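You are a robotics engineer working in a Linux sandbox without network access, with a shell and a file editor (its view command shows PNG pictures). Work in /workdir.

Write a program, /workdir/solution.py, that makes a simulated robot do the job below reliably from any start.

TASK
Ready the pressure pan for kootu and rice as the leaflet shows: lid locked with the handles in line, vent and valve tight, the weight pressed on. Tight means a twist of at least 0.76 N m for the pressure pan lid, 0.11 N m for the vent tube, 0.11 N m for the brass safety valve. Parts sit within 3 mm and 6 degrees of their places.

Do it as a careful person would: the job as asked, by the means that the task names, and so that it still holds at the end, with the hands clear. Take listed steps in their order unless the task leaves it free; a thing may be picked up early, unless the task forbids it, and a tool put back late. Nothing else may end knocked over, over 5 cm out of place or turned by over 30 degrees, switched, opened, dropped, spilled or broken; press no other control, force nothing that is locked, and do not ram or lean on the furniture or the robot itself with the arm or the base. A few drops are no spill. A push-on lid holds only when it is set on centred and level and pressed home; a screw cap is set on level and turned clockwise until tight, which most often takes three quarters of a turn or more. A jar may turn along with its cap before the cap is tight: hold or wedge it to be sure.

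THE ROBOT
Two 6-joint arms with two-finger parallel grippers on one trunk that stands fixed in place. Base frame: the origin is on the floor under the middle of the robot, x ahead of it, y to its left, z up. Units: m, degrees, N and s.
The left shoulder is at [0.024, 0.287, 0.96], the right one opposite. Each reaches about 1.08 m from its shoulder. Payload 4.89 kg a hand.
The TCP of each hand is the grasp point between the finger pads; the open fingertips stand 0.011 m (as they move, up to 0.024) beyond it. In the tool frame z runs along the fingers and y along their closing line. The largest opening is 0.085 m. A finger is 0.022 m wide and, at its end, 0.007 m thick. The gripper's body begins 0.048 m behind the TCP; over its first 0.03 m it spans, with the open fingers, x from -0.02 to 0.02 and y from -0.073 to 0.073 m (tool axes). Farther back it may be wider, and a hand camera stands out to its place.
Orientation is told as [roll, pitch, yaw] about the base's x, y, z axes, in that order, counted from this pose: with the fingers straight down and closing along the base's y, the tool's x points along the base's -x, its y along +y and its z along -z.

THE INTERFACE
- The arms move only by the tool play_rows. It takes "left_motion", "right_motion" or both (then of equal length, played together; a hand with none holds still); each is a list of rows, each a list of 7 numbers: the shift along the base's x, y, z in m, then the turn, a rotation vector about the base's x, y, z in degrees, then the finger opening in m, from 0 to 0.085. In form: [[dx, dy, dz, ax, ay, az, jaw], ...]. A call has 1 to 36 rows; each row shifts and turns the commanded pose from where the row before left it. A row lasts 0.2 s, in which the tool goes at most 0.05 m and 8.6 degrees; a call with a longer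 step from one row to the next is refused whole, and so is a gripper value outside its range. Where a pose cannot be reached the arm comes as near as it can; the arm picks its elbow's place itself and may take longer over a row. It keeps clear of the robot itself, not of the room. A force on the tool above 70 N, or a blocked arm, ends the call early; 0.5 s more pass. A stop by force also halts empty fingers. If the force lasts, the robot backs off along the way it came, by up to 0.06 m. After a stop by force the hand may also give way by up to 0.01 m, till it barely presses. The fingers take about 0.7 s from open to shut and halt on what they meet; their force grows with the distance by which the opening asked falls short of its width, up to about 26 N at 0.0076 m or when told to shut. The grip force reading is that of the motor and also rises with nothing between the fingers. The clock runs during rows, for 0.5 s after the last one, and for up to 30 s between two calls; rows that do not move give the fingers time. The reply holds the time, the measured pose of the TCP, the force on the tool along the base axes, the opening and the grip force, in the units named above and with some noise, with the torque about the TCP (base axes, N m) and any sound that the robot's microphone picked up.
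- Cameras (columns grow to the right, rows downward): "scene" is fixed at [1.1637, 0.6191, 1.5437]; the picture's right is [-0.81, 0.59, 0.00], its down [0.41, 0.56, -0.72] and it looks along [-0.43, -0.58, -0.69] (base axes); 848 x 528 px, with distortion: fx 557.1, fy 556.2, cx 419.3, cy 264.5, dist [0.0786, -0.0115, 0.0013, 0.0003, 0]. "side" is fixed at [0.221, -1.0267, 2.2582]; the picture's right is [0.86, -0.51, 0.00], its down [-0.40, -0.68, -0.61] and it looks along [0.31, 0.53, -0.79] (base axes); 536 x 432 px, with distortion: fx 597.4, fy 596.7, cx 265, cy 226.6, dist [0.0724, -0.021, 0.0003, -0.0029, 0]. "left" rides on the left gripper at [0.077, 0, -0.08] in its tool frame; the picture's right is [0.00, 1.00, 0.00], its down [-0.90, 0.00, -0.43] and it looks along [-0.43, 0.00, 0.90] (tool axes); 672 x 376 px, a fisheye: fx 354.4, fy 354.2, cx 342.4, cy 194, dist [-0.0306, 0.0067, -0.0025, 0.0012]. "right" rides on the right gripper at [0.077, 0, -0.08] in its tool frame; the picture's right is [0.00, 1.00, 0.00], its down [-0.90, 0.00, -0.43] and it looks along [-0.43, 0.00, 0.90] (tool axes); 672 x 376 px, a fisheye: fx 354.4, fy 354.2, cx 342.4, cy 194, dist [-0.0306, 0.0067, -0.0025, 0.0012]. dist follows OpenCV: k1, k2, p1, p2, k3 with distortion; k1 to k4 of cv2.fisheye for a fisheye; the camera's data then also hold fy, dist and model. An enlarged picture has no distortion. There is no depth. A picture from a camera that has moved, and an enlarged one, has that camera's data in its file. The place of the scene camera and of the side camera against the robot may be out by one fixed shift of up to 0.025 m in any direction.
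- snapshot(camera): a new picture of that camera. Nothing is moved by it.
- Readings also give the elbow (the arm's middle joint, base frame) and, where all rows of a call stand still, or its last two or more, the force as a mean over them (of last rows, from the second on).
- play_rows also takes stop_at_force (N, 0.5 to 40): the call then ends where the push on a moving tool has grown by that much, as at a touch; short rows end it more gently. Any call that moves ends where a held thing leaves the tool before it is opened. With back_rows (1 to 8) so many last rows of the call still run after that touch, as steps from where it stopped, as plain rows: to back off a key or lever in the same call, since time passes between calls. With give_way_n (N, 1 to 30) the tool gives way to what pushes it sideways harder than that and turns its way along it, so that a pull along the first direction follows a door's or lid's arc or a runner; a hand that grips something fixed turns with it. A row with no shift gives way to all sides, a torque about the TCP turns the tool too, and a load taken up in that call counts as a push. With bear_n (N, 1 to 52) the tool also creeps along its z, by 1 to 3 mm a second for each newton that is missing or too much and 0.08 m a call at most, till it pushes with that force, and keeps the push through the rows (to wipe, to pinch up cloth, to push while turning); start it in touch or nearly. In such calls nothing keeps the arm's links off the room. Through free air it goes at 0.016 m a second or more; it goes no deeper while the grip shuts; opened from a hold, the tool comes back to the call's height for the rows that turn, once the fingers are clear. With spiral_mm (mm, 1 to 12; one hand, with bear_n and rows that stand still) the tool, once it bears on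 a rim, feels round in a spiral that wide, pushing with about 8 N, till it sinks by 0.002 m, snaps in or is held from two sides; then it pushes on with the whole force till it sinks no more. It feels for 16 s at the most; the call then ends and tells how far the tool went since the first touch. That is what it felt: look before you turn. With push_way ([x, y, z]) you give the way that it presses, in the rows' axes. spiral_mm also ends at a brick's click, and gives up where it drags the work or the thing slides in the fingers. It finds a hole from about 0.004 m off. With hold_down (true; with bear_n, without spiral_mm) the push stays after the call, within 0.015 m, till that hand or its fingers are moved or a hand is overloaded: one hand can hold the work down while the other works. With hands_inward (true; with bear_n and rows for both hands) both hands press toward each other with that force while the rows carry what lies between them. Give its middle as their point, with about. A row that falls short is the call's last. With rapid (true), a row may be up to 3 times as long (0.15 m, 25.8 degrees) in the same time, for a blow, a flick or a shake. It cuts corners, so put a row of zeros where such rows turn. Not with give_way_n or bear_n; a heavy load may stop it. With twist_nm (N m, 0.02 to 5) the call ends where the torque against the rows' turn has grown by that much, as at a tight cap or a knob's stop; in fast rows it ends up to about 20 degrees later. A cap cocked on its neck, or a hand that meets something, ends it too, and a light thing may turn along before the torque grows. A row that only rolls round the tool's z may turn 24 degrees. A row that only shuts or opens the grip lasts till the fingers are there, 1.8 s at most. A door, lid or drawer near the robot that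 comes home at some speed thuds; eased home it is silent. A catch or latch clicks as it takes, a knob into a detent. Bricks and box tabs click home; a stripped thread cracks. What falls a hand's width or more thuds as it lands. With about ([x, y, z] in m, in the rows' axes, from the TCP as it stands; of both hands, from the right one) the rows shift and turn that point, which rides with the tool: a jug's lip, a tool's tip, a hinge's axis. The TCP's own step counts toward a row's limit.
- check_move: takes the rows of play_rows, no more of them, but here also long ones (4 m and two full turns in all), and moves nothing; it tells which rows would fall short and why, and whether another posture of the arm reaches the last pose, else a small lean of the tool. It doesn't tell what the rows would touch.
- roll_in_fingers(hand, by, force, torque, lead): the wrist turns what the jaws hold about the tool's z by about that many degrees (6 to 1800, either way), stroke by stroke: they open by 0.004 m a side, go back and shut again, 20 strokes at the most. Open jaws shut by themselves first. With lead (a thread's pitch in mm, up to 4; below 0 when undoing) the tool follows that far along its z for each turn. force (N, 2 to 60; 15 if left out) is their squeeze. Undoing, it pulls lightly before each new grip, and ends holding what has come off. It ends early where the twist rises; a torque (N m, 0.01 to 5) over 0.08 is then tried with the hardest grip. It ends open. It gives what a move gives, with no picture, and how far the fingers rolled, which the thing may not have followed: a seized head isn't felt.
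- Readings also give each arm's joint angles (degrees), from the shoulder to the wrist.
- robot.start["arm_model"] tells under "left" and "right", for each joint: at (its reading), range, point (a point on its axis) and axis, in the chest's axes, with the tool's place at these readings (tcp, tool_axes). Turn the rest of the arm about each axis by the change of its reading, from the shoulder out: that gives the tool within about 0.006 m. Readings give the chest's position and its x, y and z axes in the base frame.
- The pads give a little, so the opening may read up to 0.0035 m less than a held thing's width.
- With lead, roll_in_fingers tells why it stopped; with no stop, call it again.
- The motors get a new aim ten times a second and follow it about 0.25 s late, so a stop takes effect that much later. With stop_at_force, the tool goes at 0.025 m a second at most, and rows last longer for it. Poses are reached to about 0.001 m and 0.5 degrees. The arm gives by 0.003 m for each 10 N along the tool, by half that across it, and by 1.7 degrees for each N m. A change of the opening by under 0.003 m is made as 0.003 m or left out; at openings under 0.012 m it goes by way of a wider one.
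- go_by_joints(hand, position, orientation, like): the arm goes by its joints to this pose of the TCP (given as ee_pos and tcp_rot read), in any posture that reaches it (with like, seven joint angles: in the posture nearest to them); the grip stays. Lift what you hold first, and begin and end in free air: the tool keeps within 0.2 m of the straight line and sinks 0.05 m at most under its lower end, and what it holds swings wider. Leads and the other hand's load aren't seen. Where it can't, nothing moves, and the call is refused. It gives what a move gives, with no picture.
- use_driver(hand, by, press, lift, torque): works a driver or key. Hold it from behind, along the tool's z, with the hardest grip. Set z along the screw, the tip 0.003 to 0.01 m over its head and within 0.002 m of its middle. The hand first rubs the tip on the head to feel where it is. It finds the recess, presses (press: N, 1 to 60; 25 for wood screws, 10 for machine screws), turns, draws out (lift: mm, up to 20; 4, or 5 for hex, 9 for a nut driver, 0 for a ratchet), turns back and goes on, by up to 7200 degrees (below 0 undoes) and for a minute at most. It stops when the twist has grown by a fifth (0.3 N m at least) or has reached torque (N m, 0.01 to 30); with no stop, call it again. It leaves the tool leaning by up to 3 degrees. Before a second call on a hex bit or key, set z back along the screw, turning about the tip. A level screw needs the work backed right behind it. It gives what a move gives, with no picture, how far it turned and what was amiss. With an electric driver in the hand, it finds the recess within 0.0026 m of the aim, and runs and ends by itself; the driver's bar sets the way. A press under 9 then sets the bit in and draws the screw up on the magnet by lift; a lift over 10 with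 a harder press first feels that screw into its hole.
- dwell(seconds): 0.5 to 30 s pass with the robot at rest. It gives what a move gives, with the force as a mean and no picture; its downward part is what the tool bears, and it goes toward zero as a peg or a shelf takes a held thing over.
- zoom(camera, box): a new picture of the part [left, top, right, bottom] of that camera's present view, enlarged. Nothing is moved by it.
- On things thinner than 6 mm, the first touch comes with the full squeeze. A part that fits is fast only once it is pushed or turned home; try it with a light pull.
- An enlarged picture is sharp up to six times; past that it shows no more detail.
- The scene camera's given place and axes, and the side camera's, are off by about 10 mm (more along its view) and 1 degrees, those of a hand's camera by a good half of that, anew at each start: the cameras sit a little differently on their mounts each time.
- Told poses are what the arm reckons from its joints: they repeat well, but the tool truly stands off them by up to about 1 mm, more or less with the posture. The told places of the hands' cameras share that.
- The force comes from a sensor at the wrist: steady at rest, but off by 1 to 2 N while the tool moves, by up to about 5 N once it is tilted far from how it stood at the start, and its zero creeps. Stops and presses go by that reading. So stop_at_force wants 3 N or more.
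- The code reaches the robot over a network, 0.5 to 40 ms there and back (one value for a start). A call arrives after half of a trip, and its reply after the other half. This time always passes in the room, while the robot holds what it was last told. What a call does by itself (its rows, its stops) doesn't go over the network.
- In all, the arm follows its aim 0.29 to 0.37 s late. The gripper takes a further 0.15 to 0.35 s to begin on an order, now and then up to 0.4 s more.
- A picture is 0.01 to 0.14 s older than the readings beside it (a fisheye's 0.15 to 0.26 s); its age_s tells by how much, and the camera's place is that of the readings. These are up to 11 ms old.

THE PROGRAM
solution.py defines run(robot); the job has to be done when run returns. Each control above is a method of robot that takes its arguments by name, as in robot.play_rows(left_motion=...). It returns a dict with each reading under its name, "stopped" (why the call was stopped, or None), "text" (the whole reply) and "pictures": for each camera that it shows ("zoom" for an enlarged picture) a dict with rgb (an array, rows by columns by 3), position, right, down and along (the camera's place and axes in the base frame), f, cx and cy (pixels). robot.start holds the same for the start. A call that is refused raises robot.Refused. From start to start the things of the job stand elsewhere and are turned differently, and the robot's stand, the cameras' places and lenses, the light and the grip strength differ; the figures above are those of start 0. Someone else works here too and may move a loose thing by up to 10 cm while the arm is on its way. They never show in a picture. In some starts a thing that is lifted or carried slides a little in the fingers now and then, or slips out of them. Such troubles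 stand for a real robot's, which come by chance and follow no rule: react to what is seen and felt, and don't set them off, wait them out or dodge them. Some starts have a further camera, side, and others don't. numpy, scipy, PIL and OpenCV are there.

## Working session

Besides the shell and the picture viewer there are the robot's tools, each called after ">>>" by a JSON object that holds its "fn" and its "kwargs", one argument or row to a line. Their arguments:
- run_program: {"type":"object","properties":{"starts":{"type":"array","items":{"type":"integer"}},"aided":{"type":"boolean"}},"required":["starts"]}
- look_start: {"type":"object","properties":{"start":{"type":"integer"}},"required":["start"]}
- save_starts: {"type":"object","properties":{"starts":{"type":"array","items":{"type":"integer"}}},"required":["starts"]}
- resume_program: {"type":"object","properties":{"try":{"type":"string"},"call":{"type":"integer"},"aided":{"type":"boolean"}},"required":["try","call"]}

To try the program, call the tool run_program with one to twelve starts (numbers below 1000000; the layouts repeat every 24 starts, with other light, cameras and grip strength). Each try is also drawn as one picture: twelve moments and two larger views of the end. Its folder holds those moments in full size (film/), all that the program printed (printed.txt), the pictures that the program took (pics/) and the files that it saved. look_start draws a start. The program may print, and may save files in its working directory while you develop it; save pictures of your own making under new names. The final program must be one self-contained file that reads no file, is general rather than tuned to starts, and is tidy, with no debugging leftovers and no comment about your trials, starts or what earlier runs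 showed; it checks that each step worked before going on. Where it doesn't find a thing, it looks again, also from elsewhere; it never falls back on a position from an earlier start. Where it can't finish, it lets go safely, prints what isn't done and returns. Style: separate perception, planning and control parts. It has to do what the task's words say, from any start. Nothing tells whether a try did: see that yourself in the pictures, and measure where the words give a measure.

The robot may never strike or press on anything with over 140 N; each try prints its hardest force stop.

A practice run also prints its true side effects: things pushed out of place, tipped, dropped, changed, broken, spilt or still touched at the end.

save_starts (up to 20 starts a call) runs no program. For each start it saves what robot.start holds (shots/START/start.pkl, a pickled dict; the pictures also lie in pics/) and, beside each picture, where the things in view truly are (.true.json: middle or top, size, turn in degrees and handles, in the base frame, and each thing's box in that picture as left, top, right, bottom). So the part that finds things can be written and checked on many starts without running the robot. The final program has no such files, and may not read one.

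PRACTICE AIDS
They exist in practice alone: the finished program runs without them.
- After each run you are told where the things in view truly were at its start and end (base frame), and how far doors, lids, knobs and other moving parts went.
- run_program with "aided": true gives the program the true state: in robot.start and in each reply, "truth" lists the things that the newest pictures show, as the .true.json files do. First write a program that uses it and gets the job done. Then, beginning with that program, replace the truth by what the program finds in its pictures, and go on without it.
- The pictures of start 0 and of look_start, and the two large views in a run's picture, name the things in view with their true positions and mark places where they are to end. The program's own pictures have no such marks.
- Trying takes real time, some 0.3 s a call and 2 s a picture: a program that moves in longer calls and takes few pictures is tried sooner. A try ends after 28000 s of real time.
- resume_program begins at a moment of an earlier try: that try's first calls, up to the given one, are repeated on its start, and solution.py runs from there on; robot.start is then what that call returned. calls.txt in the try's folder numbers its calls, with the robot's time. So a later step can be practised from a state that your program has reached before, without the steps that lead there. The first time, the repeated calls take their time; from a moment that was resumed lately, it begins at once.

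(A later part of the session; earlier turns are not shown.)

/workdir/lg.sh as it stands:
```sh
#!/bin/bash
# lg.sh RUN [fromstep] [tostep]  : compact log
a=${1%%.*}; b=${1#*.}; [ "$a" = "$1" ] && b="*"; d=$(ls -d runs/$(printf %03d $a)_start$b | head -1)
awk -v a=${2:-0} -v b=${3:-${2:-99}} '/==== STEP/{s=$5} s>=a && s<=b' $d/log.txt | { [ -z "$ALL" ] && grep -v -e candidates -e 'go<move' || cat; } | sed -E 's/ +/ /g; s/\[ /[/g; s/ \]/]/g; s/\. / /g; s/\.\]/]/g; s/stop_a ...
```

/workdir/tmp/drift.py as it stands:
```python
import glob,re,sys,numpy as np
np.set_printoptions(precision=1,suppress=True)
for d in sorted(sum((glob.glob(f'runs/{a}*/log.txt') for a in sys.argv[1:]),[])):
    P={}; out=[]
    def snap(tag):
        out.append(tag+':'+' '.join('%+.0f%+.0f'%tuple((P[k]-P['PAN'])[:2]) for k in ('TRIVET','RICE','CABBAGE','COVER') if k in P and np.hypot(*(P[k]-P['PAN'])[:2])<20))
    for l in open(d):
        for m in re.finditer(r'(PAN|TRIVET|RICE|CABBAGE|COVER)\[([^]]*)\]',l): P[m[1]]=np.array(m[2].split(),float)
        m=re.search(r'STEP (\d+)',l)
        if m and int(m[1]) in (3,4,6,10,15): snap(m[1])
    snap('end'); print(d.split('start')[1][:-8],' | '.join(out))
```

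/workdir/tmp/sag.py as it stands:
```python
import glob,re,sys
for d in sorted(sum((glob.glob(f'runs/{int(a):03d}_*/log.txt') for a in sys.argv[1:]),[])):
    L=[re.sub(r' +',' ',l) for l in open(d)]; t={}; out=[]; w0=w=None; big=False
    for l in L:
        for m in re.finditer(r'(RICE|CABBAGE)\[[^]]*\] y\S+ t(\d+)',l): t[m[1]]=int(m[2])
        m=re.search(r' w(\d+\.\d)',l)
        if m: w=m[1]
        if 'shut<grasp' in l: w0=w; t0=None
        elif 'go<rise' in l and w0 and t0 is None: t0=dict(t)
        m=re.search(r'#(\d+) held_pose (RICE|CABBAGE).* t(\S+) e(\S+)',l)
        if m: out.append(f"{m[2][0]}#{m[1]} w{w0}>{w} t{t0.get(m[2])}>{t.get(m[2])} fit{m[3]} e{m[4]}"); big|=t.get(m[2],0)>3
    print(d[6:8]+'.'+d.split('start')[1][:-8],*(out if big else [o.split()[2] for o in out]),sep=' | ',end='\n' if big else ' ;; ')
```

>>> {"fn": "run_program", "kwargs": {
  "starts": [285,112,60,284,300,301,302,303,304,305,306,307],
  "aided": true
}}

```text
start 285: the program ran to its end; ended at 873 s after 333 calls; force stops 0; side effects: none; picture: runs/035_start285/film.png
truly, at the start (base frame, m): pressure pan middle [0.862, 0.0, 0.796], turned -180.0 degrees; lifting trivet middle [0.762, -0.238, 0.794], turned -86.0 degrees; rice pan middle [0.765, -0.436, 0.766], turned -86.0 degrees; cabbage pan middle [0.936, -0.244, 0.766], turned -86.0 degrees; flat pan cover middle [0.938, -0.424, 0.755], turned -86.0 degrees; red washer middle [0.726, 0.462, 0.754], turned -86.0 degrees; black washer middle [0.736, 0.322, 0.754], turned -86.0 degrees; pressure pan lid middle [0.896, 0.334, 0.769], turned -86.0 degrees; vent tube middle [0.731, 0.392, 0.765], turned -86.0 degrees; brass safety valve middle [0.741, 0.252, 0.752], turned -86.0 degrees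; small whistle weight middle [0.746, 0.182, 0.767], turned -86.0 degrees; teal tray middle [0.846, -0.33, 0.746], turned -86.0 degrees
truly, at the end (base frame, m): pressure pan middle [0.86, 0.005, 0.796], turned 179.0 degrees; lifting trivet middle [0.929, 0.007, 0.795], turned -1.0 degrees; rice pan middle [0.928, 0.006, 0.774], turned -88.0 degrees; cabbage pan middle [0.927, 0.005, 0.813], turned -86.0 degrees; flat pan cover middle [0.927, 0.006, 0.841], turned -87.0 degrees; red washer middle [0.927, 0.003, 0.884], turned -75.0 degrees; black washer middle [0.977, 0.003, 0.883], turned -29.0 degrees; pressure pan lid middle [0.862, 0.005, 0.87], turned 179.0 degrees; vent tube middle [0.927, 0.004, 0.906], turned -31.0 degrees; brass safety valve middle [0.977, 0.003, 0.892], turned 9.0 degrees; small whistle weight middle [0.927, 0.004, 0.928], turned 30.0 degrees
9@225: The lid is locked with 1.48 N m, 0.7 degrees off the line.
11@266: The vent tube is down on its washer and holds 0.18 N m.
13@308: The safety valve is down on its washer and holds 0.18 N m.
15@333: The pressure pan is ready. | calls 333 pics 86 2026s

start 112: the program ran to its end; ended at 912 s after 359 calls; force stops 0; side effects: none; picture: runs/035_start112/film.png
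truly, at the start (base frame, m): pressure pan middle [0.85, 0.001, 0.796], turned -179.0 degrees; lifting trivet middle [0.772, -0.22, 0.794], turned -89.0 degrees; rice pan middle [0.766, -0.418, 0.766], turned -89.0 degrees; cabbage pan middle [0.945, -0.234, 0.766], turned -89.0 degrees; flat pan cover middle [0.939, -0.414, 0.755], turned -89.0 degrees; red washer middle [0.737, 0.455, 0.754], turned -90.0 degrees; black washer middle [0.737, 0.315, 0.754], turned -90.0 degrees; pressure pan lid middle [0.897, 0.316, 0.769], turned -90.0 degrees; vent tube middle [0.737, 0.385, 0.765], turned -90.0 degrees; brass safety valve middle [0.737, 0.245, 0.752], turned -90.0 degrees; small whistle weight middle [0.737, 0.175, 0.767], turned -90.0 degrees; teal tray middle [0.847, 0.315, 0.748], turned -90.0 degrees
truly, at the end (base frame, m): pressure pan middle [0.849, 0.004, 0.796], turned -179.0 degrees; lifting trivet middle [0.917, 0.005, 0.795], turned 1.0 degrees; rice pan middle [0.916, 0.005, 0.774], turned -86.0 degrees; cabbage pan middle [0.916, 0.005, 0.813], turned -88.0 degrees; flat pan cover middle [0.916, 0.006, 0.841], turned -88.0 degrees; red washer middle [0.915, 0.006, 0.884], turned -81.0 degrees; black washer middle [0.966, 0.007, 0.883], turned -35.0 degrees; pressure pan lid middle [0.851, 0.004, 0.87], turned -179.0 degrees; vent tube middle [0.916, 0.006, 0.906], turned -30.0 degrees; brass safety valve middle [0.966, 0.007, 0.892], turned 7.0 degrees; small whistle weight middle [0.916, 0.006, 0.928], turned 26.0 degrees
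2@46: Trouble: the trivet slipped out of the fingers.
5@127: Trouble: the cover is no longer where it was seen.
9@244: The lid is locked with 1.46 N m, 0.5 degrees off the line.
11@285: The vent tube is down on its washer and holds 0.18 N m.
13@324: The safety valve is down on its washer and holds 0.18 N m.
14@331: Trouble: the weight slipped out of the fingers.
15@359: The pressure pan is ready. | calls 359 pics 97 2119s

start 60: the program ran to its end; ended at 326 s after 156 calls; force stops 0; side effects: none; picture: runs/035_start60/film.png
truly, at the start (base frame, m): pressure pan middle [0.806, 0.11, 0.796], turned 179.0 degrees; lifting trivet middle [0.707, -0.133, 0.794], turned -90.0 degrees; rice pan middle [0.698, -0.331, 0.766], turned -90.0 degrees; cabbage pan middle [0.88, -0.15, 0.766], turned -90.0 degrees; flat pan cover middle [0.871, -0.33, 0.755], turned -90.0 degrees; red washer middle [0.688, 0.564, 0.754], turned -91.0 degrees; black washer middle [0.686, 0.424, 0.754], turned -91.0 degrees; pressure pan lid middle [0.846, 0.422, 0.769], turned -91.0 degrees; vent tube middle [0.687, 0.494, 0.765], turned -91.0 degrees; brass safety valve middle [0.685, 0.354, 0.752], turned -91.0 degrees; small whistle weight middle [0.684, 0.284, 0.767], turned -91.0 degrees; teal tray middle [0.796, 0.422, 0.748], turned -91.0 degrees
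truly, at the end (base frame, m): pressure pan middle [0.723, 0.092, 0.796], turned 179.0 degrees; lifting trivet middle [0.791, 0.091, 0.795], turned -2.0 degrees; rice pan middle [0.791, 0.093, 0.774], turned -90.0 degrees; cabbage pan middle [0.88, -0.15, 0.766], turned -90.0 degrees; flat pan cover middle [0.871, -0.33, 0.755], turned -90.0 degrees; red washer middle [0.688, 0.564, 0.754], turned -91.0 degrees; black washer middle [0.686, 0.424, 0.754], turned -91.0 degrees; pressure pan lid middle [0.846, 0.422, 0.769], turned -91.0 degrees; vent tube middle [0.687, 0.494, 0.765], turned -91.0 degrees; brass safety valve middle [0.685, 0.354, 0.752], turned -91.0 degrees; small whistle weight middle [0.684, 0.284, 0.767], turned -91.0 degrees
3@76: Trouble: the right hand did not get there (out of reach).
3@91: Trouble: the right hand did not get there (out of reach).
3@106: Trouble: the right hand did not get there (out of reach).
3@120: Trouble: the right hand did not get there (out of reach).
3@135: Trouble: the right hand did not get there (out of reach).
3@150: Trouble: the right hand did not get there (out of reach).
3@156: Stopped, since the right hand did not get there (out of reach). Not done: the rice pan on the trivet; the cabb | calls 156 pics 45 403s

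start 284: the program ran to its end; ended at 779 s after 308 calls; force stops 0; side effects: none; picture: runs/035_start284/film.png
truly, at the start (base frame, m): pressure pan middle [0.807, 0.044, 0.796], turned 179.0 degrees; lifting trivet middle [0.725, -0.172, 0.794], turned -93.0 degrees; rice pan middle [0.704, -0.369, 0.766], turned -93.0 degrees; cabbage pan middle [0.897, -0.2, 0.766], turned -93.0 degrees; flat pan cover middle [0.877, -0.379, 0.755], turned -93.0 degrees; red washer middle [0.687, 0.505, 0.754], turned -90.0 degrees; black washer middle [0.687, 0.365, 0.754], turned -90.0 degrees; pressure pan lid middle [0.847, 0.366, 0.769], turned -90.0 degrees; vent tube middle [0.687, 0.435, 0.765], turned -90.0 degrees; brass safety valve middle [0.687, 0.295, 0.752], turned -90.0 degrees; small whistle weight middle [0.687, 0.225, 0.767], turned -90.0 degrees; teal tray middle [0.797, 0.365, 0.748], turned -90.0 degrees; teal tray middle [0.797, -0.274, 0.746], turned -93.0 degrees
truly, at the end (base frame, m): pressure pan middle [0.8, 0.047, 0.796], turned 178.0 degrees; lifting trivet middle [0.868, 0.044, 0.795], turned 177.0 degrees; rice pan middle [0.867, 0.045, 0.774], turned -96.0 degrees; cabbage pan middle [0.868, 0.046, 0.813], turned -96.0 degrees; flat pan cover middle [0.868, 0.046, 0.841], turned -95.0 degrees; red washer middle [0.866, 0.044, 0.884], turned -80.0 degrees; black washer middle [0.916, 0.043, 0.883], turned -35.0 degrees; pressure pan lid middle [0.802, 0.047, 0.87], turned 178.0 degrees; vent tube middle [0.867, 0.045, 0.906], turned -38.0 degrees; brass safety valve middle [0.917, 0.043, 0.892], turned 7.0 degrees; small whistle weight middle [0.867, 0.045, 0.928], turned -35.0 degrees
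8@145: Trouble: the lid slipped out of the fingers.
9@197: The lid is locked with 1.34 N m, 1.2 degrees off the line.
11@236: The vent tube is down on its washer and holds 0.18 N m.
13@279: The safety valve is down on its washer and holds 0.18 N m.
15@308: The pressure pan is ready. | calls 308 pics 80 1941s

start 300: the program ran to its end; ended at 773 s after 305 calls; force stops 0; side effects: none; picture: runs/035_start300/film.png
truly, at the start (base frame, m): pressure pan middle [0.806, 0.11, 0.796], turned 179.0 degrees; lifting trivet middle [0.707, -0.133, 0.794], turned -90.0 degrees; rice pan middle [0.698, -0.331, 0.766], turned -90.0 degrees; cabbage pan middle [0.88, -0.15, 0.766], turned -90.0 degrees; flat pan cover middle [0.871, -0.33, 0.755], turned -90.0 degrees; red washer middle [0.688, 0.564, 0.754], turned -91.0 degrees; black washer middle [0.686, 0.424, 0.754], turned -91.0 degrees; pressure pan lid middle [0.846, 0.422, 0.769], turned -91.0 degrees; vent tube middle [0.687, 0.494, 0.765], turned -91.0 degrees; brass safety valve middle [0.685, 0.354, 0.752], turned -91.0 degrees; small whistle weight middle [0.684, 0.284, 0.767], turned -91.0 degrees; teal tray middle [0.786, -0.231, 0.746], turned -90.0 degrees; teal tray middle [0.796, 0.422, 0.748], turned -91.0 degrees
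truly, at the end (base frame, m): pressure pan middle [0.798, 0.108, 0.796], turned 177.0 degrees; lifting trivet middle [0.865, 0.105, 0.795], turned -3.0 degrees; rice pan middle [0.864, 0.103, 0.774], turned -93.0 degrees; cabbage pan middle [0.865, 0.104, 0.813], turned -93.0 degrees; flat pan cover middle [0.865, 0.105, 0.841], turned -93.0 degrees; red washer middle [0.864, 0.105, 0.884], turned -83.0 degrees; black washer middle [0.915, 0.102, 0.883], turned -38.0 degrees; pressure pan lid middle [0.8, 0.108, 0.87], turned 177.0 degrees; vent tube middle [0.865, 0.105, 0.906], turned -35.0 degrees; brass safety valve middle [0.915, 0.102, 0.892], turned -89.0 degrees; small whistle weight middle [0.865, 0.105, 0.928], turned -37.0 degrees
9@196: The lid is locked with 1.38 N m, 1.0 degrees off the line.
11@236: The vent tube is down on its washer and holds 0.18 N m.
13@280: The safety valve is down on its washer and holds 0.18 N m.
15@305: The pressure pan is ready. | calls 305 pics 82 1907s

start 301: the program ran to its end; ended at 810 s after 321 calls; force stops 0; side effects: none; picture: runs/035_start301/film.png
truly, at the start (base frame, m): pressure pan middle [0.862, 0.0, 0.796], turned -180.0 degrees; lifting trivet middle [0.77, -0.216, 0.794], turned -89.0 degrees; rice pan middle [0.765, -0.414, 0.766], turned -89.0 degrees; cabbage pan middle [0.943, -0.23, 0.766], turned -89.0 degrees; flat pan cover middle [0.938, -0.41, 0.755], turned -89.0 degrees; red washer middle [0.731, 0.47, 0.754], turned -89.0 degrees; black washer middle [0.733, 0.33, 0.754], turned -89.0 degrees; pressure pan lid middle [0.893, 0.333, 0.769], turned -89.0 degrees; vent tube middle [0.732, 0.4, 0.765], turned -89.0 degrees; brass safety valve middle [0.734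, 0.26, 0.752], turned -89.0 degrees; small whistle weight middle [0.735, 0.19, 0.767], turned -89.0 degrees; teal tray middle [0.843, 0.331, 0.748], turned -89.0 degrees; teal tray middle [0.85, -0.312, 0.746], turned -89.0 degrees
truly, at the end (base frame, m): pressure pan middle [0.854, 0.004, 0.796], turned 179.0 degrees; lifting trivet middle [0.92, 0.001, 0.795], turned -1.0 degrees; rice pan middle [0.92, 0.004, 0.774], turned -91.0 degrees; cabbage pan middle [0.921, 0.005, 0.813], turned -90.0 degrees; flat pan cover middle [0.92, 0.004, 0.841], turned -90.0 degrees; red washer middle [0.921, 0.002, 0.884], turned -80.0 degrees; black washer middle [0.971, 0.002, 0.883], turned -35.0 degrees; pressure pan lid middle [0.856, 0.003, 0.87], turned 180.0 degrees; vent tube middle [0.92, 0.002, 0.906], turned -39.0 degrees; brass safety valve middle [0.97, 0.002, 0.892], turned -100.0 degrees; small whistle weight middle [0.92, 0.002, 0.928], turned 10.0 degrees
5@104: Trouble: the cover slipped out of the fingers.
9@207: The lid is locked with 1.34 N m, 1.6 degrees off the line.
11@250: The vent tube is down on its washer and holds 0.18 N m.
13@295: The safety valve is down on its washer and holds 0.18 N m.
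15@321: The pressure pan is ready. | calls 321 pics 85 1958s

start 302: the program ran to its end; ended at 768 s after 308 calls; force stops 0; side effects: none; picture: runs/035_start302/film.png
truly, at the start (base frame, m): pressure pan middle [0.805, 0.102, 0.796], turned 177.0 degrees; lifting trivet middle [0.719, -0.12, 0.794], turned -92.0 degrees; rice pan middle [0.702, -0.318, 0.766], turned -92.0 degrees; cabbage pan middle [0.891, -0.145, 0.766], turned -92.0 degrees; flat pan cover middle [0.874, -0.324, 0.755], turned -92.0 degrees; red washer middle [0.694, 0.578, 0.754], turned -93.0 degrees; black washer middle [0.687, 0.438, 0.754], turned -93.0 degrees; pressure pan lid middle [0.847, 0.431, 0.769], turned -93.0 degrees; vent tube middle [0.69, 0.508, 0.765], turned -93.0 degrees; brass safety valve middle [0.684, 0.368, 0.752], turned -93.0 degrees; small whistle weight middle [0.68, 0.298, 0.767], turned -93.0 degrees; teal tray middle [0.797, 0.433, 0.748], turned -93.0 degrees
truly, at the end (base frame, m): pressure pan middle [0.799, 0.102, 0.796], turned 175.0 degrees; lifting trivet middle [0.867, 0.096, 0.795], turned 175.0 degrees; rice pan middle [0.867, 0.095, 0.774], turned -98.0 degrees; cabbage pan middle [0.868, 0.097, 0.813], turned -98.0 degrees; flat pan cover middle [0.868, 0.097, 0.841], turned -98.0 degrees; red washer middle [0.865, 0.096, 0.884], turned -85.0 degrees; black washer middle [0.915, 0.091, 0.883], turned -40.0 degrees; pressure pan lid middle [0.802, 0.104, 0.87], turned 173.0 degrees; vent tube middle [0.866, 0.096, 0.906], turned -36.0 degrees; brass safety valve middle [0.915, 0.09, 0.892], turned -89.0 degrees; small whistle weight middle [0.866, 0.096, 0.928], turned -39.0 degrees
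9@194: The lid is locked with 1.38 N m, -0.9 degrees off the line.
11@238: The vent tube is down on its washer and holds 0.18 N m.
13@280: The safety valve is down on its washer and holds 0.18 N m.
15@308: The pressure pan is ready. | calls 308 pics 81 1980s

start 303: the program ran to its end; ended at 801 s after 314 calls; force stops 0; side effects: none; picture: runs/035_start303/film.png
truly, at the start (base frame, m): pressure pan middle [0.762, -0.05, 0.796], turned -180.0 degrees; lifting trivet middle [0.661, -0.272, 0.794], turned -89.0 degrees; rice pan middle [0.655, -0.47, 0.766], turned -89.0 degrees; cabbage pan middle [0.834, -0.287, 0.766], turned -89.0 degrees; flat pan cover middle [0.828, -0.467, 0.755], turned -89.0 degrees; red washer middle [0.641, 0.411, 0.754], turned -89.0 degrees; black washer middle [0.644, 0.271, 0.754], turned -89.0 degrees; pressure pan lid middle [0.804, 0.275, 0.769], turned -89.0 degrees; vent tube middle [0.642, 0.341, 0.765], turned -89.0 degrees; brass safety valve middle [0.645, 0.201, 0.752], turned -89.0 degrees; small whistle weight middle [0.647, 0.131, 0.767], turned -89.0 degrees; teal tray middle [0.741, -0.368, 0.746], turned -89.0 degrees; teal tray middle [0.754, 0.273, 0.748], turned -89.0 degrees
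truly, at the end (base frame, m): pressure pan middle [0.762, -0.047, 0.796], turned 179.0 degrees; lifting trivet middle [0.831, -0.047, 0.795], turned -2.0 degrees; rice pan middle [0.831, -0.049, 0.774], turned -90.0 degrees; cabbage pan middle [0.831, -0.047, 0.813], turned -90.0 degrees; flat pan cover middle [0.831, -0.048, 0.841], turned -91.0 degrees; red washer middle [0.829, -0.048, 0.884], turned -79.0 degrees; black washer middle [0.879, -0.048, 0.883], turned -33.0 degrees; pressure pan lid middle [0.765, -0.047, 0.87], turned 179.0 degrees; vent tube middle [0.829, -0.048, 0.906], turned -44.0 degrees; brass safety valve middle [0.879, -0.048, 0.892], turned 8.0 degrees; small whistle weight middle [0.829, -0.048, 0.928], turned -33.0 degrees; teal tray middle [0.741, -0.368, 0.746], turned -89.0 degrees; second window handle middle [0.639, 0.779, 1.277], turned to 0.0 degrees (shut 0.0, open 90.0)
truly, parts that move: second window handle turns from 0 (shut) to 90 (open) degrees: 0 at the start, 0 to 0 on the way, 0 at the end
9@198: The lid is locked with 1.67 N m, 2.1 degrees off the line.
11@244: The vent tube is down on its washer and holds 0.18 N m.
13@287: The safety valve is down on its washer and holds 0.18 N m.
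15@314: The pressure pan is ready. | calls 314 pics 80 1979s

start 304: the program ran to its end; ended at 931 s after 374 calls; force stops 0; side effects: none; picture: runs/035_start304/film.png
truly, at the start (base frame, m): pressure pan middle [0.85, 0.001, 0.796], turned -179.0 degrees; lifting trivet middle [0.772, -0.22, 0.794], turned -89.0 degrees; rice pan middle [0.766, -0.418, 0.766], turned -89.0 degrees; cabbage pan middle [0.945, -0.234, 0.766], turned -89.0 degrees; flat pan cover middle [0.939, -0.414, 0.755], turned -89.0 degrees; red washer middle [0.737, 0.455, 0.754], turned -90.0 degrees; black washer middle [0.737, 0.315, 0.754], turned -90.0 degrees; pressure pan lid middle [0.897, 0.316, 0.769], turned -90.0 degrees; vent tube middle [0.737, 0.385, 0.765], turned -90.0 degrees; brass safety valve middle [0.737, 0.245, 0.752], turned -90.0 degrees; small whistle weight middle [0.737, 0.175, 0.767], turned -90.0 degrees
truly, at the end (base frame, m): pressure pan middle [0.847, 0.007, 0.796], turned -180.0 degrees; lifting trivet middle [0.913, 0.007, 0.795], turned 0.0 degrees; rice pan middle [0.914, 0.007, 0.774], turned -91.0 degrees; cabbage pan middle [0.915, 0.005, 0.814], turned -91.0 degrees; flat pan cover middle [0.914, 0.008, 0.844], turned -89.0 degrees; red washer middle [0.914, 0.007, 0.884], turned -81.0 degrees; black washer middle [0.964, 0.007, 0.883], turned -34.0 degrees; pressure pan lid middle [0.849, 0.006, 0.87], turned -179.0 degrees; vent tube middle [0.914, 0.007, 0.906], turned -31.0 degrees; brass safety valve middle [0.964, 0.007, 0.892], turned 7.0 degrees; small whistle weight middle [0.914, 0.007, 0.928], turned 26.0 degrees
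9@265: The lid is locked with 1.44 N m, 1.4 degrees off the line.
11@307: The vent tube is down on its washer and holds 0.18 N m.
13@347: The safety valve is down on its washer and holds 0.18 N m.
15@374: The pressure pan is ready. | calls 374 pics 90 2043s

start 305: the program ran to its end; ended at 806 s after 314 calls; force stops 0; side effects: none; picture: runs/035_start305/film.png
truly, at the start (base frame, m): pressure pan middle [0.799, 0.044, 0.796], turned -177.0 degrees; lifting trivet middle [0.714, -0.189, 0.794], turned -87.0 degrees; rice pan middle [0.715, -0.387, 0.766], turned -87.0 degrees; cabbage pan middle [0.888, -0.198, 0.766], turned -87.0 degrees; flat pan cover middle [0.887, -0.378, 0.755], turned -87.0 degrees; red washer middle [0.688, 0.502, 0.754], turned -88.0 degrees; black washer middle [0.693, 0.362, 0.754], turned -88.0 degrees; pressure pan lid middle [0.853, 0.368, 0.769], turned -88.0 degrees; vent tube middle [0.691, 0.432, 0.765], turned -88.0 degrees; brass safety valve middle [0.695, 0.292, 0.752], turned -88.0 degrees; small whistle weight middle [0.698, 0.222, 0.767], turned -88.0 degrees; teal tray middle [0.803, 0.366, 0.748], turned -88.0 degrees
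truly, at the end (base frame, m): pressure pan middle [0.799, 0.047, 0.796], turned -178.0 degrees; lifting trivet middle [0.866, 0.05, 0.795], turned 2.0 degrees; rice pan middle [0.865, 0.048, 0.774], turned -85.0 degrees; cabbage pan middle [0.864, 0.047, 0.813], turned -84.0 degrees; flat pan cover middle [0.864, 0.048, 0.841], turned -86.0 degrees; red washer middle [0.865, 0.049, 0.884], turned -77.0 degrees; black washer middle [0.916, 0.049, 0.883], turned -32.0 degrees; pressure pan lid middle [0.801, 0.047, 0.87], turned -179.0 degrees; vent tube middle [0.865, 0.048, 0.906], turned -36.0 degrees; brass safety valve middle [0.915, 0.05, 0.892], turned -86.0 degrees; small whistle weight middle [0.865, 0.048, 0.928], turned -33.0 degrees
9@208: The lid is locked with 1.35 N m, 0.5 degrees off the line.
11@249: The vent tube is down on its washer and holds 0.18 N m.
13@287: The safety valve is down on its washer and holds 0.18 N m.
15@314: The pressure pan is ready. | calls 314 pics 81 1921s

start 306: the program ran to its end; ended at 806 s after 318 calls; force stops 0; side effects: none; picture: runs/035_start306/film.png
truly, at the start (base frame, m): pressure pan middle [0.759, -0.017, 0.796], turned 178.0 degrees; lifting trivet middle [0.653, -0.233, 0.794], turned -89.0 degrees; rice pan middle [0.647, -0.431, 0.766], turned -89.0 degrees; cabbage pan middle [0.827, -0.248, 0.766], turned -89.0 degrees; flat pan cover middle [0.82, -0.428, 0.755], turned -89.0 degrees; red washer middle [0.638, 0.446, 0.754], turned -90.0 degrees; black washer middle [0.638, 0.306, 0.754], turned -90.0 degrees; pressure pan lid middle [0.798, 0.306, 0.769], turned -90.0 degrees; vent tube middle [0.638, 0.376, 0.765], turned -90.0 degrees; brass safety valve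 middle [0.638, 0.236, 0.752], turned -90.0 degrees; small whistle weight middle [0.638, 0.166, 0.767], turned -90.0 degrees; teal tray middle [0.733, -0.33, 0.746], turned -89.0 degrees; teal tray middle [0.748, 0.306, 0.748], turned -90.0 degrees
truly, at the end (base frame, m): pressure pan middle [0.753, -0.013, 0.796], turned 178.0 degrees; lifting trivet middle [0.822, -0.015, 0.795], turned -3.0 degrees; rice pan middle [0.821, -0.015, 0.774], turned -96.0 degrees; cabbage pan middle [0.822, -0.014, 0.813], turned -92.0 degrees; flat pan cover middle [0.822, -0.015, 0.841], turned -92.0 degrees; red washer middle [0.82, -0.015, 0.884], turned -81.0 degrees; black washer middle [0.87, -0.016, 0.883], turned -35.0 degrees; pressure pan lid middle [0.755, -0.013, 0.87], turned 179.0 degrees; vent tube middle [0.82, -0.015, 0.906], turned -41.0 degrees; brass safety valve middle [0.87, -0.016, 0.892], turned -86.0 degrees; small whistle weight middle [0.82, -0.015, 0.928], turned -38.0 degrees; teal tray middle [0.733, -0.33, 0.746], turned -89.0 degrees; teal tray middle [0.748, 0.306, 0.748], turned -90.0 degrees
9@202: The lid is locked with 1.45 N m, 1.7 degrees off the line.
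11@248: The vent tube is down on its washer and holds 0.18 N m.
13@289: The safety valve is down on its washer and holds 0.18 N m.
15@318: The pressure pan is ready. | calls 318 pics 81 2027s

start 307: the program ran to its end; ended at 894 s after 357 calls; force stops 0; side effects: none; picture: runs/035_start307/film.png
truly, at the start (base frame, m): pressure pan middle [0.797, 0.007, 0.796], turned 176.0 degrees; lifting trivet middle [0.713, -0.223, 0.794], turned -89.0 degrees; rice pan middle [0.706, -0.421, 0.766], turned -89.0 degrees; cabbage pan middle [0.886, -0.238, 0.766], turned -89.0 degrees; flat pan cover middle [0.879, -0.419, 0.755], turned -89.0 degrees; red washer middle [0.676, 0.466, 0.754], turned -87.0 degrees; black washer middle [0.683, 0.326, 0.754], turned -87.0 degrees; pressure pan lid middle [0.842, 0.334, 0.769], turned -87.0 degrees; vent tube middle [0.679, 0.396, 0.765], turned -87.0 degrees; brass safety valve middle [0.686, 0.256, 0.752], turned -87.0 degrees; small whistle weight middle [0.689, 0.186, 0.767], turned -87.0 degrees; teal tray middle [0.792, 0.331, 0.748], turned -87.0 degrees; teal tray middle [0.792, -0.32, 0.746], turned -89.0 degrees
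truly, at the end (base frame, m): pressure pan middle [0.799, 0.01, 0.796], turned 175.0 degrees; lifting trivet middle [0.865, 0.005, 0.795], turned -5.0 degrees; rice pan middle [0.865, 0.004, 0.774], turned -96.0 degrees; cabbage pan middle [0.865, 0.003, 0.813], turned -95.0 degrees; flat pan cover middle [0.866, 0.004, 0.841], turned -95.0 degrees; red washer middle [0.865, 0.005, 0.884], turned -45.0 degrees; black washer middle [0.915, 0.0, 0.883], turned -13.0 degrees; pressure pan lid middle [0.801, 0.01, 0.87], turned 175.0 degrees; vent tube middle [0.865, 0.004, 0.906], turned -38.0 degrees; brass safety valve middle [0.915, 0.0, 0.892], turned -93.0 degrees; small whistle weight middle [0.865, 0.004, 0.928], turned -32.0 degrees
2@40: Trouble: the trivet slipped out of the fingers.
2@61: Trouble: the trivet caught on its way down.
9@248: The lid is locked with 1.35 N m, 0.7 degrees off the line.
11@289: The vent tube is down on its washer and holds 0.18 N m.
13@331: The safety valve is down on its washer and holds 0.18 N m.
15@357: The pressure pan is ready. | calls 357 pics 92 1970s
```

```bash
cd /workdir && ./lg.sh 35.60 3 | cut -c1-230 | head -70
```

```text
[55 124s] ==== STEP 3 the rice pan on the trivet
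[57 130s] #35 resting_pose RICE 021_zoom [698.6 -331.3 744.7] y0.0 t0.1 e0.84 c0.93 dg [-0.8 -6.1 0.7] err [0.6 -0.3 0.7] -0.0 0.3s
[59 133s] #36 refine RICE 022_right [698.9 -331.4 744.4] y0.0 t0.1 e0.72 c0.93 dg [0.3 -0.1 -0.3] err [0.9 -0.4 0.4] -0.0 0.1s
[59 133s] #37 locate RICE 022_right [698.5 -331.9 743.8] y0.0 t0.1 e0.72 c0.93 dg [-0.4 -0.5 -0.6] err [0.5 -0.9 -0.2] 0.0 0.1s
[60 135s] R lower_to<grasp {sf: 4.0} [699.4 -396.4 794.2] [-0.1 -0.1 -0.1] w22.1 F [0.7 0.5 0] 
[61 137s] R shut<grasp [699.3 -396.4 794] [-0.1 -0.1 0] w4.1 F [0 0.2 0.1] => RICE[699 -332 744] y-91 t0
[62 139s] R go<rise [698.8 -396.2 818.6] [-0.5 -0.1 -0.1] w4.1 F [0.9 0.2 -3.4] => RICE[699 -333 767] y-91 t2
[64 145s] #38 held_pose RICE 023_right [792.2 91 867] y-1.6 t1.1 e0.80 c0.92 dg [1.4 -0.2 -3.1] err [1.2 1 -1] -0.0 0.4s
[64 145s] #39 locate PAN 023_right [789.8 90.1 739.9] y178.1 t0.2 e0.80 c0.47 dg [-0.8 -0.1 -0.1] err [0.2 -0.8 -0.1] -0.9 0.2s
[65 147s] R go<lower_into_pan [787.8 33.4 943.1] [-11.9 0.7 -2] w4.1 F [-0.1 0.4 -3.5] => RICE[789 90 879] y-92 t13
[66 152s] R lower_to<lower_into_pan {sf: 5} [789.7 33.4 839.7] [-11.9 0.7 -2] w4.1 F [-0.6 1 -3.5] => RICE[791 90 776] y-92 t13
[67 154s] R lower_to<lower_into_pan {sf: 3} [788.8 32.3 830.6] [-11.9 0.7 -2] w4.1 F [-0.3 -0.2 -3.2] => RICE[790 89 766] y-92 t13
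[68 155s] R open<leave [788.9 32.4 830.9] [-11.9 0.7 -2] w12.7 F [0 0.8 -1] => RICE[791 93 752] y-90 t0
[69 158s] R go<back_out_of_pan [788.5 32.3 890.2] [-11.9 0.7 -2] w12.7 F [0.3 0.7 -0.3] 
[70 160s] R go<back_out_of_pan [789.5 32.2 900] [0.3 -0.1 -2] w12.7 F [0.4 0.5 0.5] 
[72 162s] #40 resting_pose PAN 024_zoom [790.5 90.5 740.9] y178.1 t0.1 e0.74 c0.86 dg [-0 0.3 0.9] err [0.9 -0.4 0.9] -0.9 0.5s
[72 162s] #41 refine PAN 024_zoom [790.1 90.6 741.4] y178.1 t0.1 e0.74 c0.86 dg [-0.4 0.1 0.5] err [0.5 -0.3 1.4] -0.9 0.0s
[74 167s] #42 locate RICE 025_zoom [791.3 93.1 752.1] y-1.9 t0.0 e0.71 c0.93 dg [-0.1 2.3 0.1] err [0.3 0.1 0.1] -0.0 0.2s
[74 167s] #43 locate PAN 025_zoom [789.8 90.4 740.9] y178.1 t0.0 e0.69 c0.86 dg [-1.1 -0 0.9] err [0.2 -0.4 0.9] -0.9 0.2s
[76 175s] !!! Trouble: the right hand did not get there (out of reach).
[77 176s] R open<recover [775.8 53.4 896.2] [-1 13.1 65.1] w12.7 F [0.2 1.1 -0.3] 
[78 178s] R go<rise [773.6 52.1 909.5] [-1.1 12.9 65.1] w12.7 F [-0.1 0.4 -0.3] {right hand out of reach, approached as f: row 2 (row 2: joint 3 at its end (1 is at the shoulder); short by 0.007 m and 0.0 degrees)} 
[79 179s] R go<rise [773.4 52.1 915.5] [-1.2 12.8 65.1] w12.7 F [0.2 1.3 -0.8] {right hand out of reach, approached as f: row 2 (row 2: joint 3 at its end (1 is at the shoulder); short by 0.014 m and 0.0 degrees)} 
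[82 183s] #44 resting_pose PAN 026_zoom [790 90 740.4] y178.2 t0.0 e0.74 c0.86 dg [-0.9 -0.5 0.4] err [0.4 -0.9 0.4] -0.8 0.5s
[82 183s] #45 refine PAN 026_zoom [789.7 90 740.7] y178.2 t0.2 e0.76 c0.79 dg [-0.4 0.1 0.3] err [0.1 -0.8 0.7] -0.8 0.0s
[86 189s] #46 resting_pose PAN 028_zoom [790.3 90.3 740.6] y178.1 t0.0 e0.73 c0.86 dg [-0.1 0.4 0.6] err [0.7 -0.5 0.6] -0.9 0.6s
[86 189s] #47 refine PAN 028_zoom [789.9 90.4 741] y178.1 t0.1 e0.74 c0.86 dg [-0.3 0.1 0.4] err [0.3 -0.4 1] -0.9 0.0s
[88 194s] #48 locate RICE 029_zoom [791.6 93.1 751.9] y-1.9 t0.0 e0.67 c0.93 dg [0.5 2.5 -0.1] err [0.6 0.1 -0.1] -0.0 0.3s
[88 194s] #49 locate PAN 029_zoom [790.1 90.4 740.8] y177.7 t0.0 e0.68 c0.86 dg [-0.5 0.2 0.8] err [0.5 -0.4 0.8] -1.3 0.2s
[91 204s] R lower_to<nudge_rice {sf: 4.0} [775.8 52.9 889.1] [0 13.7 69.7] w0.0 F [0.3 1.4 0] {right hand out of reach, approached as f: row 1 (row 1: joint 3 at its end (1 is at the shoulder); short by 0.005 m and 0.0 degrees)} 
[91 204s] !!! Trouble: the right hand did not get there (out of reach).
[92 205s] R open<recover [775.8 53 889.1] [0 13.7 69.7] w12.7 F [0.3 1.4 -0.3] 
[93 206s] R go<rise [774.4 51.8 901.5] [-0.1 13.5 69.7] w12.7 F [0.2 0.7 -0.9] {right hand out of reach, approached as f: row 2 (row 2: joint 3 at its end (1 is at the shoulder); short by 0.007 m and 0.0 degrees)} 
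[94 207s] R go<rise [774 51.8 908.4] [-0.3 13.3 69.7] w12.7 F [0 1.2 -0.2] {right hand out of reach, approached as f: row 2 (row 2: joint 3 at its end (1 is at the shoulder); short by 0.014 m and 0.0 degrees)} 
[97 212s] #50 resting_pose PAN 030_zoom [790.5 90 740.7] y178.2 t0.0 e0.77 c0.86 dg [-0.1 -0.2 0.7] err [0.9 -0.8 0.7] -0.8 0.9s
[97 212s] #51 refine PAN 030_zoom [790.1 90.1 741.1] y178.2 t0.1 e0.74 c0.79 dg [-0.4 0.1 0.4] err [0.5 -0.7 1.1] -0.8 0.1s
[101 218s] #52 resting_pose PAN 032_zoom [790.3 90.3 740.6] y178.1 t0.0 e0.74 c0.79 dg [-0.6 0.3 0.6] err [0.7 -0.6 0.6] -0.9 1.0s
[101 218s] #53 refine PAN 032_zoom [789.9 90.3 741] y178.2 t0.2 e0.75 c0.79 dg [-0.3 0.1 0.4] err [0.3 -0.5 1] -0.8 0.0s
[103 223s] #54 locate RICE 033_zoom [791.4 93.4 752.8] y-1.8 t0.0 e0.71 c0.93 dg [0.2 2.9 0.8] err [0.4 0.4 0.8] 0.0 0.3s
[103 223s] #55 locate PAN 033_zoom [790 90.6 740.8] y178.1 t0.0 e0.68 c0.86 dg [-0.6 0.4 0.8] err [0.4 -0.3 0.8] -0.9 0.2s
[106 232s] R lower_to<nudge_rice {sf: 4.0} [777.9 52.3 889.7] [-0.3 14 72.2] w0.0 F [0.5 0.5 0] {right hand out of reach, approached as f: row 1 (row 1: joint 3 at its end (1 is at the shoulder); short by 0.004 m and 0.0 degrees)}
[106 232s] !!! Trouble: the right hand did not get there (out of reach).
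[107 234s] R open<recover [777.9 52.3 889.7] [-0.3 14 72.2] w12.7 F [0.4 0.6 0] 
[108 235s] R go<rise [776.4 51.5 902.4] [-0.5 13.8 72.2] w12.7 F [0.2 0.6 -0.7] {right hand out of reach, approached as f: row 2 (row 2: joint 3 at its end (1 is at the shoulder); short by 0.007 m and 0.0 degrees)} 
[109 236s] R go<rise [775.7 51.1 908.7] [-0.5 13.7 72.2] w12.7 F [0.3 1.5 -0.5] {right hand out of reach, approached as f: row 2 (row 2: joint 3 at its end (1 is at the shoulder); short by 0.014 m and 0.0 degrees)} 
[112 241s] #56 resting_pose PAN 034_zoom [790.2 90.2 740.5] y178.2 t0.0 e0.73 c0.79 dg [-0.5 0 0.5] err [0.6 -0.6 0.5] -0.8 1.3s
[112 241s] #57 refine PAN 034_zoom [789.9 90.3 740.8] y178.2 t0.1 e0.74 c0.79 dg [-0.3 0.1 0.3] err [0.3 -0.6 0.8] -0.8 0.0s
[116 246s] #58 resting_pose PAN 036_zoom [790.4 90 740.7] y178.1 t0.0 e0.72 c0.86 dg [-0.1 -0.2 0.7] err [0.8 -0.8 0.7] -0.9 0.4s
[116 246s] #59 refine PAN 036_zoom [790 90.1 741.2] y178.1 t0.2 e0.75 c0.86 dg [-0.4 0.1 0.5] err [0.4 -0.7 1.2] -0.9 0.0s
[118 252s] #60 locate RICE 037_zoom [791.5 92.8 752] y-1.9 t0.0 e0.71 c0.93 dg [0.2 2.4 0] err [0.5 -0.2 0] -0.0 0.3s
[118 252s] #61 locate PAN 037_zoom [790.1 90.1 740.9] y178.1 t0.0 e0.69 c0.86 dg [-0.7 0.1 0.9] err [0.5 -0.7 0.9] -0.9 0.7s
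[120 260s] !!! Trouble: the right hand did not get there (out of reach).
[121 261s] R open<recover [776.5 52.7 897] [-0.9 13 65.9] w12.7 F [0.6 -0.3 -0.1] 
[122 262s] R go<rise [775.3 50.6 910.1] [-1 12.9 65.9] w12.7 F [0.2 1.3 -0.3] {right hand out of reach, approached as f: row 2 (row 2: joint 3 at its end (1 is at the shoulder); short by 0.007 m and 0.0 degrees)} 
[123 263s] R go<rise [774 51.1 916.1] [-1.1 12.8 65.9] w12.7 F [1.1 1 -0.4] {right hand out of reach, approached as f: row 2 (row 2: joint 3 at its end (1 is at the shoulder); short by 0.014 m and 0.0 degrees)} 
[126 268s] #62 resting_pose PAN 038_zoom [790.3 90.2 740.7] y178.2 t0.0 e0.74 c0.86 dg [-0.5 0.2 0.7] err [0.7 -0.7 0.7] -0.8 0.5s
[126 268s] #63 refine PAN 038_zoom [790 90.3 741.1] y178.2 t0.1 e0.73 c0.86 dg [-0.3 0.1 0.4] err [0.4 -0.6 1.1] -0.8 0.0s
[130 274s] #64 resting_pose PAN 040_zoom [790.4 90.2 740.7] y178.2 t0.0 e0.74 c0.86 dg [-0.2 0 0.7] err [0.9 -0.7 0.7] -0.8 0.4s
[130 274s] #65 refine PAN 040_zoom [790.1 90.3 741.2] y178.2 t0.2 e0.75 c0.79 dg [-0.4 0.1 0.5] err [0.5 -0.6 1.2] -0.8 0.0s
[132 279s] #66 locate RICE 041_zoom [791.6 93.4 752.5] y-1.8 t0.0 e0.71 c0.93 dg [0.2 2.9 0.5] err [0.6 0.4 0.5] 0.0 0.3s
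[132 279s] #67 locate PAN 041_zoom [790.2 90.6 740.9] y178.1 t0.0 e0.69 c0.86 dg [-0.7 0.5 0.9] err [0.6 -0.2 0.9] -0.9 0.2s
[135 288s] R lower_to<nudge_rice {sf: 4.0} [776.9 52.5 890.4] [-0.1 13.7 70.7] w0.0 F [0.4 0.7 0.1] {right hand out of reach, approached as f: row 1 (row 1: joint 3 at its end (1 is at the shoulder); short by 0.004 m and 0.0 degre
[135 288s] !!! Trouble: the right hand did not get there (out of reach).
[136 289s] R open<recover [776.9 52.5 890.4] [-0.1 13.7 70.7] w12.7 F [0.2 0.5 0.2] 
[137 290s] R go<rise [775.4 51.7 903.2] [-0.2 13.5 70.7] w12.7 F [0 1.2 -0.2] {right hand out of reach, approached as f: row 2 (row 2: joint 3 at its end (1 is at the shoulder); short by 0.007 m and 0.0 degrees)} 
[138 291s] R go<rise [774.8 50 910.7] [-0.3 13.4 70.7] w12.7 F [0.1 0.8 -1.1] {right hand out of reach, approached as f: row 2 (row 2: joint 3 at its end (1 is at the shoulder); short by 0.013 m and 0.0 degrees)} 
[141 296s] #68 resting_pose PAN 042_zoom [790.1 90.1 740.7] y178.1 t0.0 e0.73 c0.86 dg [-0.8 -0 0.7] err [0.5 -0.7 0.7] -0.9 1.0s
[141 296s] #69 refine PAN 042_zoom [789.7 90.2 741.1] y178.2 t0.1 e0.75 c0.86 dg [-0.4 0.1 0.4] err [0.1 -0.7 1.1] -0.8 0.1s
[145 302s] #70 resting_pose PAN 044_zoom [790.3 90.3 740.8] y178.2 t0.1 e0.71 c0.86 dg [-0.2 0.3 0.8] err [0.7 -0.5 0.8] -0.8 1.0s
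[145 302s] #71 refine PAN 044_zoom [789.9 90.5 741.2] y178.2 t0.1 e0.73 c0.86 dg [-0.4 0.1 0.5] err [0.3 -0.4 1.2] -0.8 0.1s
```

```bash
cd /workdir && cat src/5_control.py; python3 tmp/sag.py 35; python3 tmp/drift.py 035
```

```text
# ======================================================================================
# Control: one hand with its camera
# ======================================================================================

EMPTY = 0.0007                    # shut fingers that read less than this hold nothing


class Hand:
    def __init__(self, robot, side):
        self.robot, self.side, self.heard = robot, side, ""
        self.read(robot.start)
        self.jaw = min(self.width, 0.085)
        self.lens = robot.start["pictures"].get(side) or robot.snapshot(camera=side)["pictures"][side]
        self.mount = self.pose.inverse() @ told_pose(self.lens)
        self.correction, self.calibrated = Pose([0, 0, 0]), False
        self.holds, self.load = None, None      # the shape in the fingers, its pose in the tool's axes

    def read(self, reply):
        side = self.side
        angles = Rotation.from_euler("xyz", reply[side + "_tcp_rot"], degrees=True)
        self.pose = Pose(reply[side + "_ee_pos"], angles.as_matrix() @ FINGERS_DOWN)
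        self.width = reply[side + "_grip_width"]
        self.force = vec(*reply.get(side + "_mean force", reply[side + "_force"]))
        self.torque = vec(*reply[side + "_wrist_torque"])
        self.heard += str(reply.get("heard") or "")
        joints = reply[side + "_joint angles"]
        self.wound = (joints[-1] - joints[0]) * (1 if side == "left" else -1)
        return reply

    def call(self, control, **arguments):
        return self.read(getattr(self.robot, control)(**arguments))

    def play(self, rows, **options):
        """Play steps (shift, turn) at the present opening; gives why they were stopped, if so."""
        rows = [[*map(float, row), float(self.jaw)] for row in rows]
        for first in range(0, len(rows), 36):
            reply = self.call("play_rows", **{self.side + "_motion": rows[first:first + 36]}, **options)
            if reply["stopped"]:
                return reply["stopped"]
        return None

    def rest(self, count=2, **options):
        return self.play(np.zeros((count, 6)), **options)

    def go(self, *waypoints, stride=0.045, sweep=8.0):
        """Move through free air."""
        if self.holds:
            stride = min(stride, 0.03)
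        for way in (waypoints, waypoints[-1:]):
            stopped = self.play(path_rows(self.pose, self.wound, way, stride, sweep) + [np.zeros(6)] * 2)
            self.feel_load()
            if stopped or norm(self.pose.p - way[-1].p) < 0.002:
                break
        if stopped or norm(self.pose.p - waypoints[-1].p) > 0.004:
            raise Trouble(f"the {self.side} hand did not get there ({stopped or 'out of reach'})")

    def settle(self, pose):
        """Come down onto a place again till the level miss is slight; the arm ignores tiny steps."""
        for slight in (0.0003, 0.0004, 0.0005, 0.0006):
            miss = (pose.p - self.pose.p) * [1, 1, 0]
            if norm(miss) < slight:
                break
            up, down = np.r_[0.8 * miss + UP * 0.003, 0, 0, 0], vec(0, 0, -0.001, 0, 0, 0)
            self.play([up, down, down, down, np.zeros(6)])

    def rise(self, height):
        self.go(within_reach(self.side, self.pose.raised(height)), stride=0.015)

    def feel(self, shift, force=4.0, stride=0.005, first=()):
        """Shift slowly; tells whether something was met on the way."""
        count = int(norm(shift) / stride) + 1
        rows = [*first] + [np.r_[shift / count, 0, 0, 0]] * count
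        goal = self.pose.p + sum(rows)[:3]
        stopped = self.play(rows, stop_at_force=force)
        self.feel_load()
        if not stopped and norm(self.pose.p - goal) > 0.005:
            raise Trouble(f"the {self.side} hand did not get there (out of reach)")
        return stopped is not None

    def lower_to(self, place, force=4.0, stride=0.005):
        """Sink slowly to a height or to a pose right below; tells whether something was met."""
        if not isinstance(place, Pose):
            return self.feel(UP * (place - self.pose.p[2]), force, stride)
        shift = place.p - self.pose.p
        return self.feel(UP * shift[2], force, stride, [np.r_[shift[:2], 0, 0, 0, 0]])

    def touch_down(self, depth):
        if not self.lower_to(self.pose.p[2] - depth, 3, 0.001):
            raise Trouble(f"the {self.side} hand felt nothing under it")

    def swivel(self, axis_point, angle, sweep=2.0, **options):
        """Turn about the vertical through a point."""
        count = int(abs(angle) / sweep) + 1
        about = [*map(float, (axis_point - self.pose.p)[:2]), 0.0]
        return self.play([vec(0, 0, 0, 0, 0, angle / count)] * count + [np.zeros(6)] * 3,
                         about=about, **options)

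    def twist_about(self, axis_point, free_force):
        """The torque on the tool about the vertical through a point."""
        return (self.torque + np.cross(self.pose.p - axis_point, self.force - free_force))[2]

    def open(self, opening):
        self.jaw, self.holds, self.load = opening, None, None
        self.rest()

    def shut(self, shape, pose, width):
        """Close the fingers on a thing at that pose, and make sure that they hold it."""
        self.jaw = 0.0
        self.rest(3)
        if abs(self.width - width) > 0.003 or self.width < EMPTY:
            raise Trouble(f"the fingers missed the {shape.name}")
        self.holds, self.load, self.held_width = shape, self.pose.inverse() @ pose, self.width

    def feel_load(self):
        if self.holds and self.width < max(EMPTY, self.held_width - 0.005):
            slip = Slip(self.holds, self.pose @ self.load)
            self.holds, self.load = None, None
            raise slip

    def hull(self):
        points = hand_hull(max(self.width, self.jaw))
        if self.holds not in GRIPS:
            return points
        return np.vstack([points, self.load @ underside(self.holds) + UP * GRIPS[self.holds].droop])

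    def look(self, point=None, radius=None):
        """A view from the hand's camera: all of it, or enlarged around a point."""
        if point is None:
            picture = self.robot.snapshot(camera=self.side)["pictures"][self.side]
        else:
            sight = (self.pose @ self.mount @ self.correction).inverse() @ point
            size = vec(*self.lens["rgb"].shape[1::-1])
            half = np.clip(self.lens["f"] * np.arctan2(radius, norm(sight)), 56, size[1] / 2)
            middle = np.clip(to_pixels(self.lens, sight), half, size - half)
            box = [int(round(v)) for v in (*(middle - half), *(middle + half))]
            picture = self.robot.zoom(camera=self.side, box=box)["pictures"]["zoom"]
        return View(picture, self.correction, self.pose, self.width)


35.112 | R#49 w4.1>4.3 t4>4 fit5.3 e0.64 | C#62 w4.1>4.1 t2>1 fit1.4 e0.73
35.284 | t1>1 | t1>1 ;; 35.285 | t2>1 | t1>2 ;; 35.300 | t1>1 | t1>0 ;; 35.301 | t1>1 | t1>1 ;; 35.302 | t1>0 | t1>0 ;; 35.303 | t1>0 | t1>0 ;; 35.304 | t1>1 | t2>1 ;; 35.305 | t1>1 | t1>1 ;; 35.306 | t1>1 | t1>1 ;; 35.307 | t1>0 | t0>1 ;; 35.60 | t2>1 ;; 112 3:+0+0 | 4:+0+0 +0+1 | 6:+0+0 +0+0 +0+0 -1+0 | 10:+0-1 +0-1 +0-1 +0-1 | 15:+0-1 +0-1 +0-1 +0-1 | end:+1-0 +0-0 +0-0 +0+1
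284 3:+1-1 | 4:+1-1 +0+0 | 6:+1-1 +0+0 +1+1 +1+0 | 10:+1-1 +0+0 +1+1 +1+0 | 15:+1-1 +0+0 +1+1 +1+1 | end:+1-1 +0+0 +1+1 +1+1
285 3:+0+1 | 4:+0+2 +0+1 | 6:+0+2 -1+1 -1+0 +0+1 | 10:+2+3 +1+2 +0+1 +0+3 | 15:+2+2 +1+1 +0+0 +0+2 | end:+2+3 +1+2 +0+1 +0+2
300 3:+0+0 | 4:+0+0 -1-2 | 6:+0+0 -1-2 +0-1 +1+0 | 10:+0+0 +0-2 +0-1 +1+0 | 15:+0+0 +0-2 +0+0 +1+0 | end:+0+0 -0-2 +0-0 +0+0
301 3:+0+0 | 4:-1-2 -1+1 | 6:-1-2 -1+1 +0+2 -1+1 | 10:-1-2 +0+1 +0+1 -1+0 | 15:+0-1 +0+2 +1+2 +0+2 | end:-1-2 -1+1 +0+2 -1+1
302 3:+0+0 | 4:+0-0 +0-2 | 6:+0-0 +0-2 +2-0 +2-0 | 10:+2+1 +1-1 +2+1 +3+1 | 15:+2-0 +2-1 +2+1 +3+1 | end:+2-0 +2-1 +3+1 +3+1
303 3:+1+0 | 4:+1+0 +1-2 | 6:+1+0 +1-2 +2+0 +1-1 | 10:+1+0 +1-1 +1+0 +1-1 | 15:+2+0 +1-2 +2+0 +2-1 | end:+2+1 +2-1 +2+1 +2+0
304 3:-1+1 | 4:-1+1 +0-1 | 6:+0+1 +1+0 +1-1 +1+1 | 10:-1+0 +0+0 +0-2 +0+1 | 15:-1+1 +1+0 +1-1 +0+1 | end:-1+0 +0+0 +1-2 +0+1
305 3:+0+1 | 4:+0+1 +0+1 | 6:+0-0 -1-1 -1-2 -1-0 | 10:+0+2 -1+1 -2-0 -1+1 | 15:+0+2 +0-0 -1-1 -1-0 | end:+0+1 -1-1 -2-2 -2-1
306 3:+2-1 | 4:+2-1 +1-1 | 6:+2-1 +1-1 +2+0 +2-1 | 10:+2-1 +1-1 +2-1 +2-2 | 15:+1-2 +0-2 +1-1 +1-2 | end:+2+0 +1+0 +2+1 +2+0
307 3:+1+1 | 4:+1+1 +1-1 | 6:+1+1 +1-0 +1-1 +2-0 | 10:+1+1 +1-1 +1-1 +2-0 | 15:-0+1 +1+0 -0-1 +1+0 | end:-0+1 -0-0 -0-1 +1-0
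60 3:+1+0 | end:+1+0 +1+2
```

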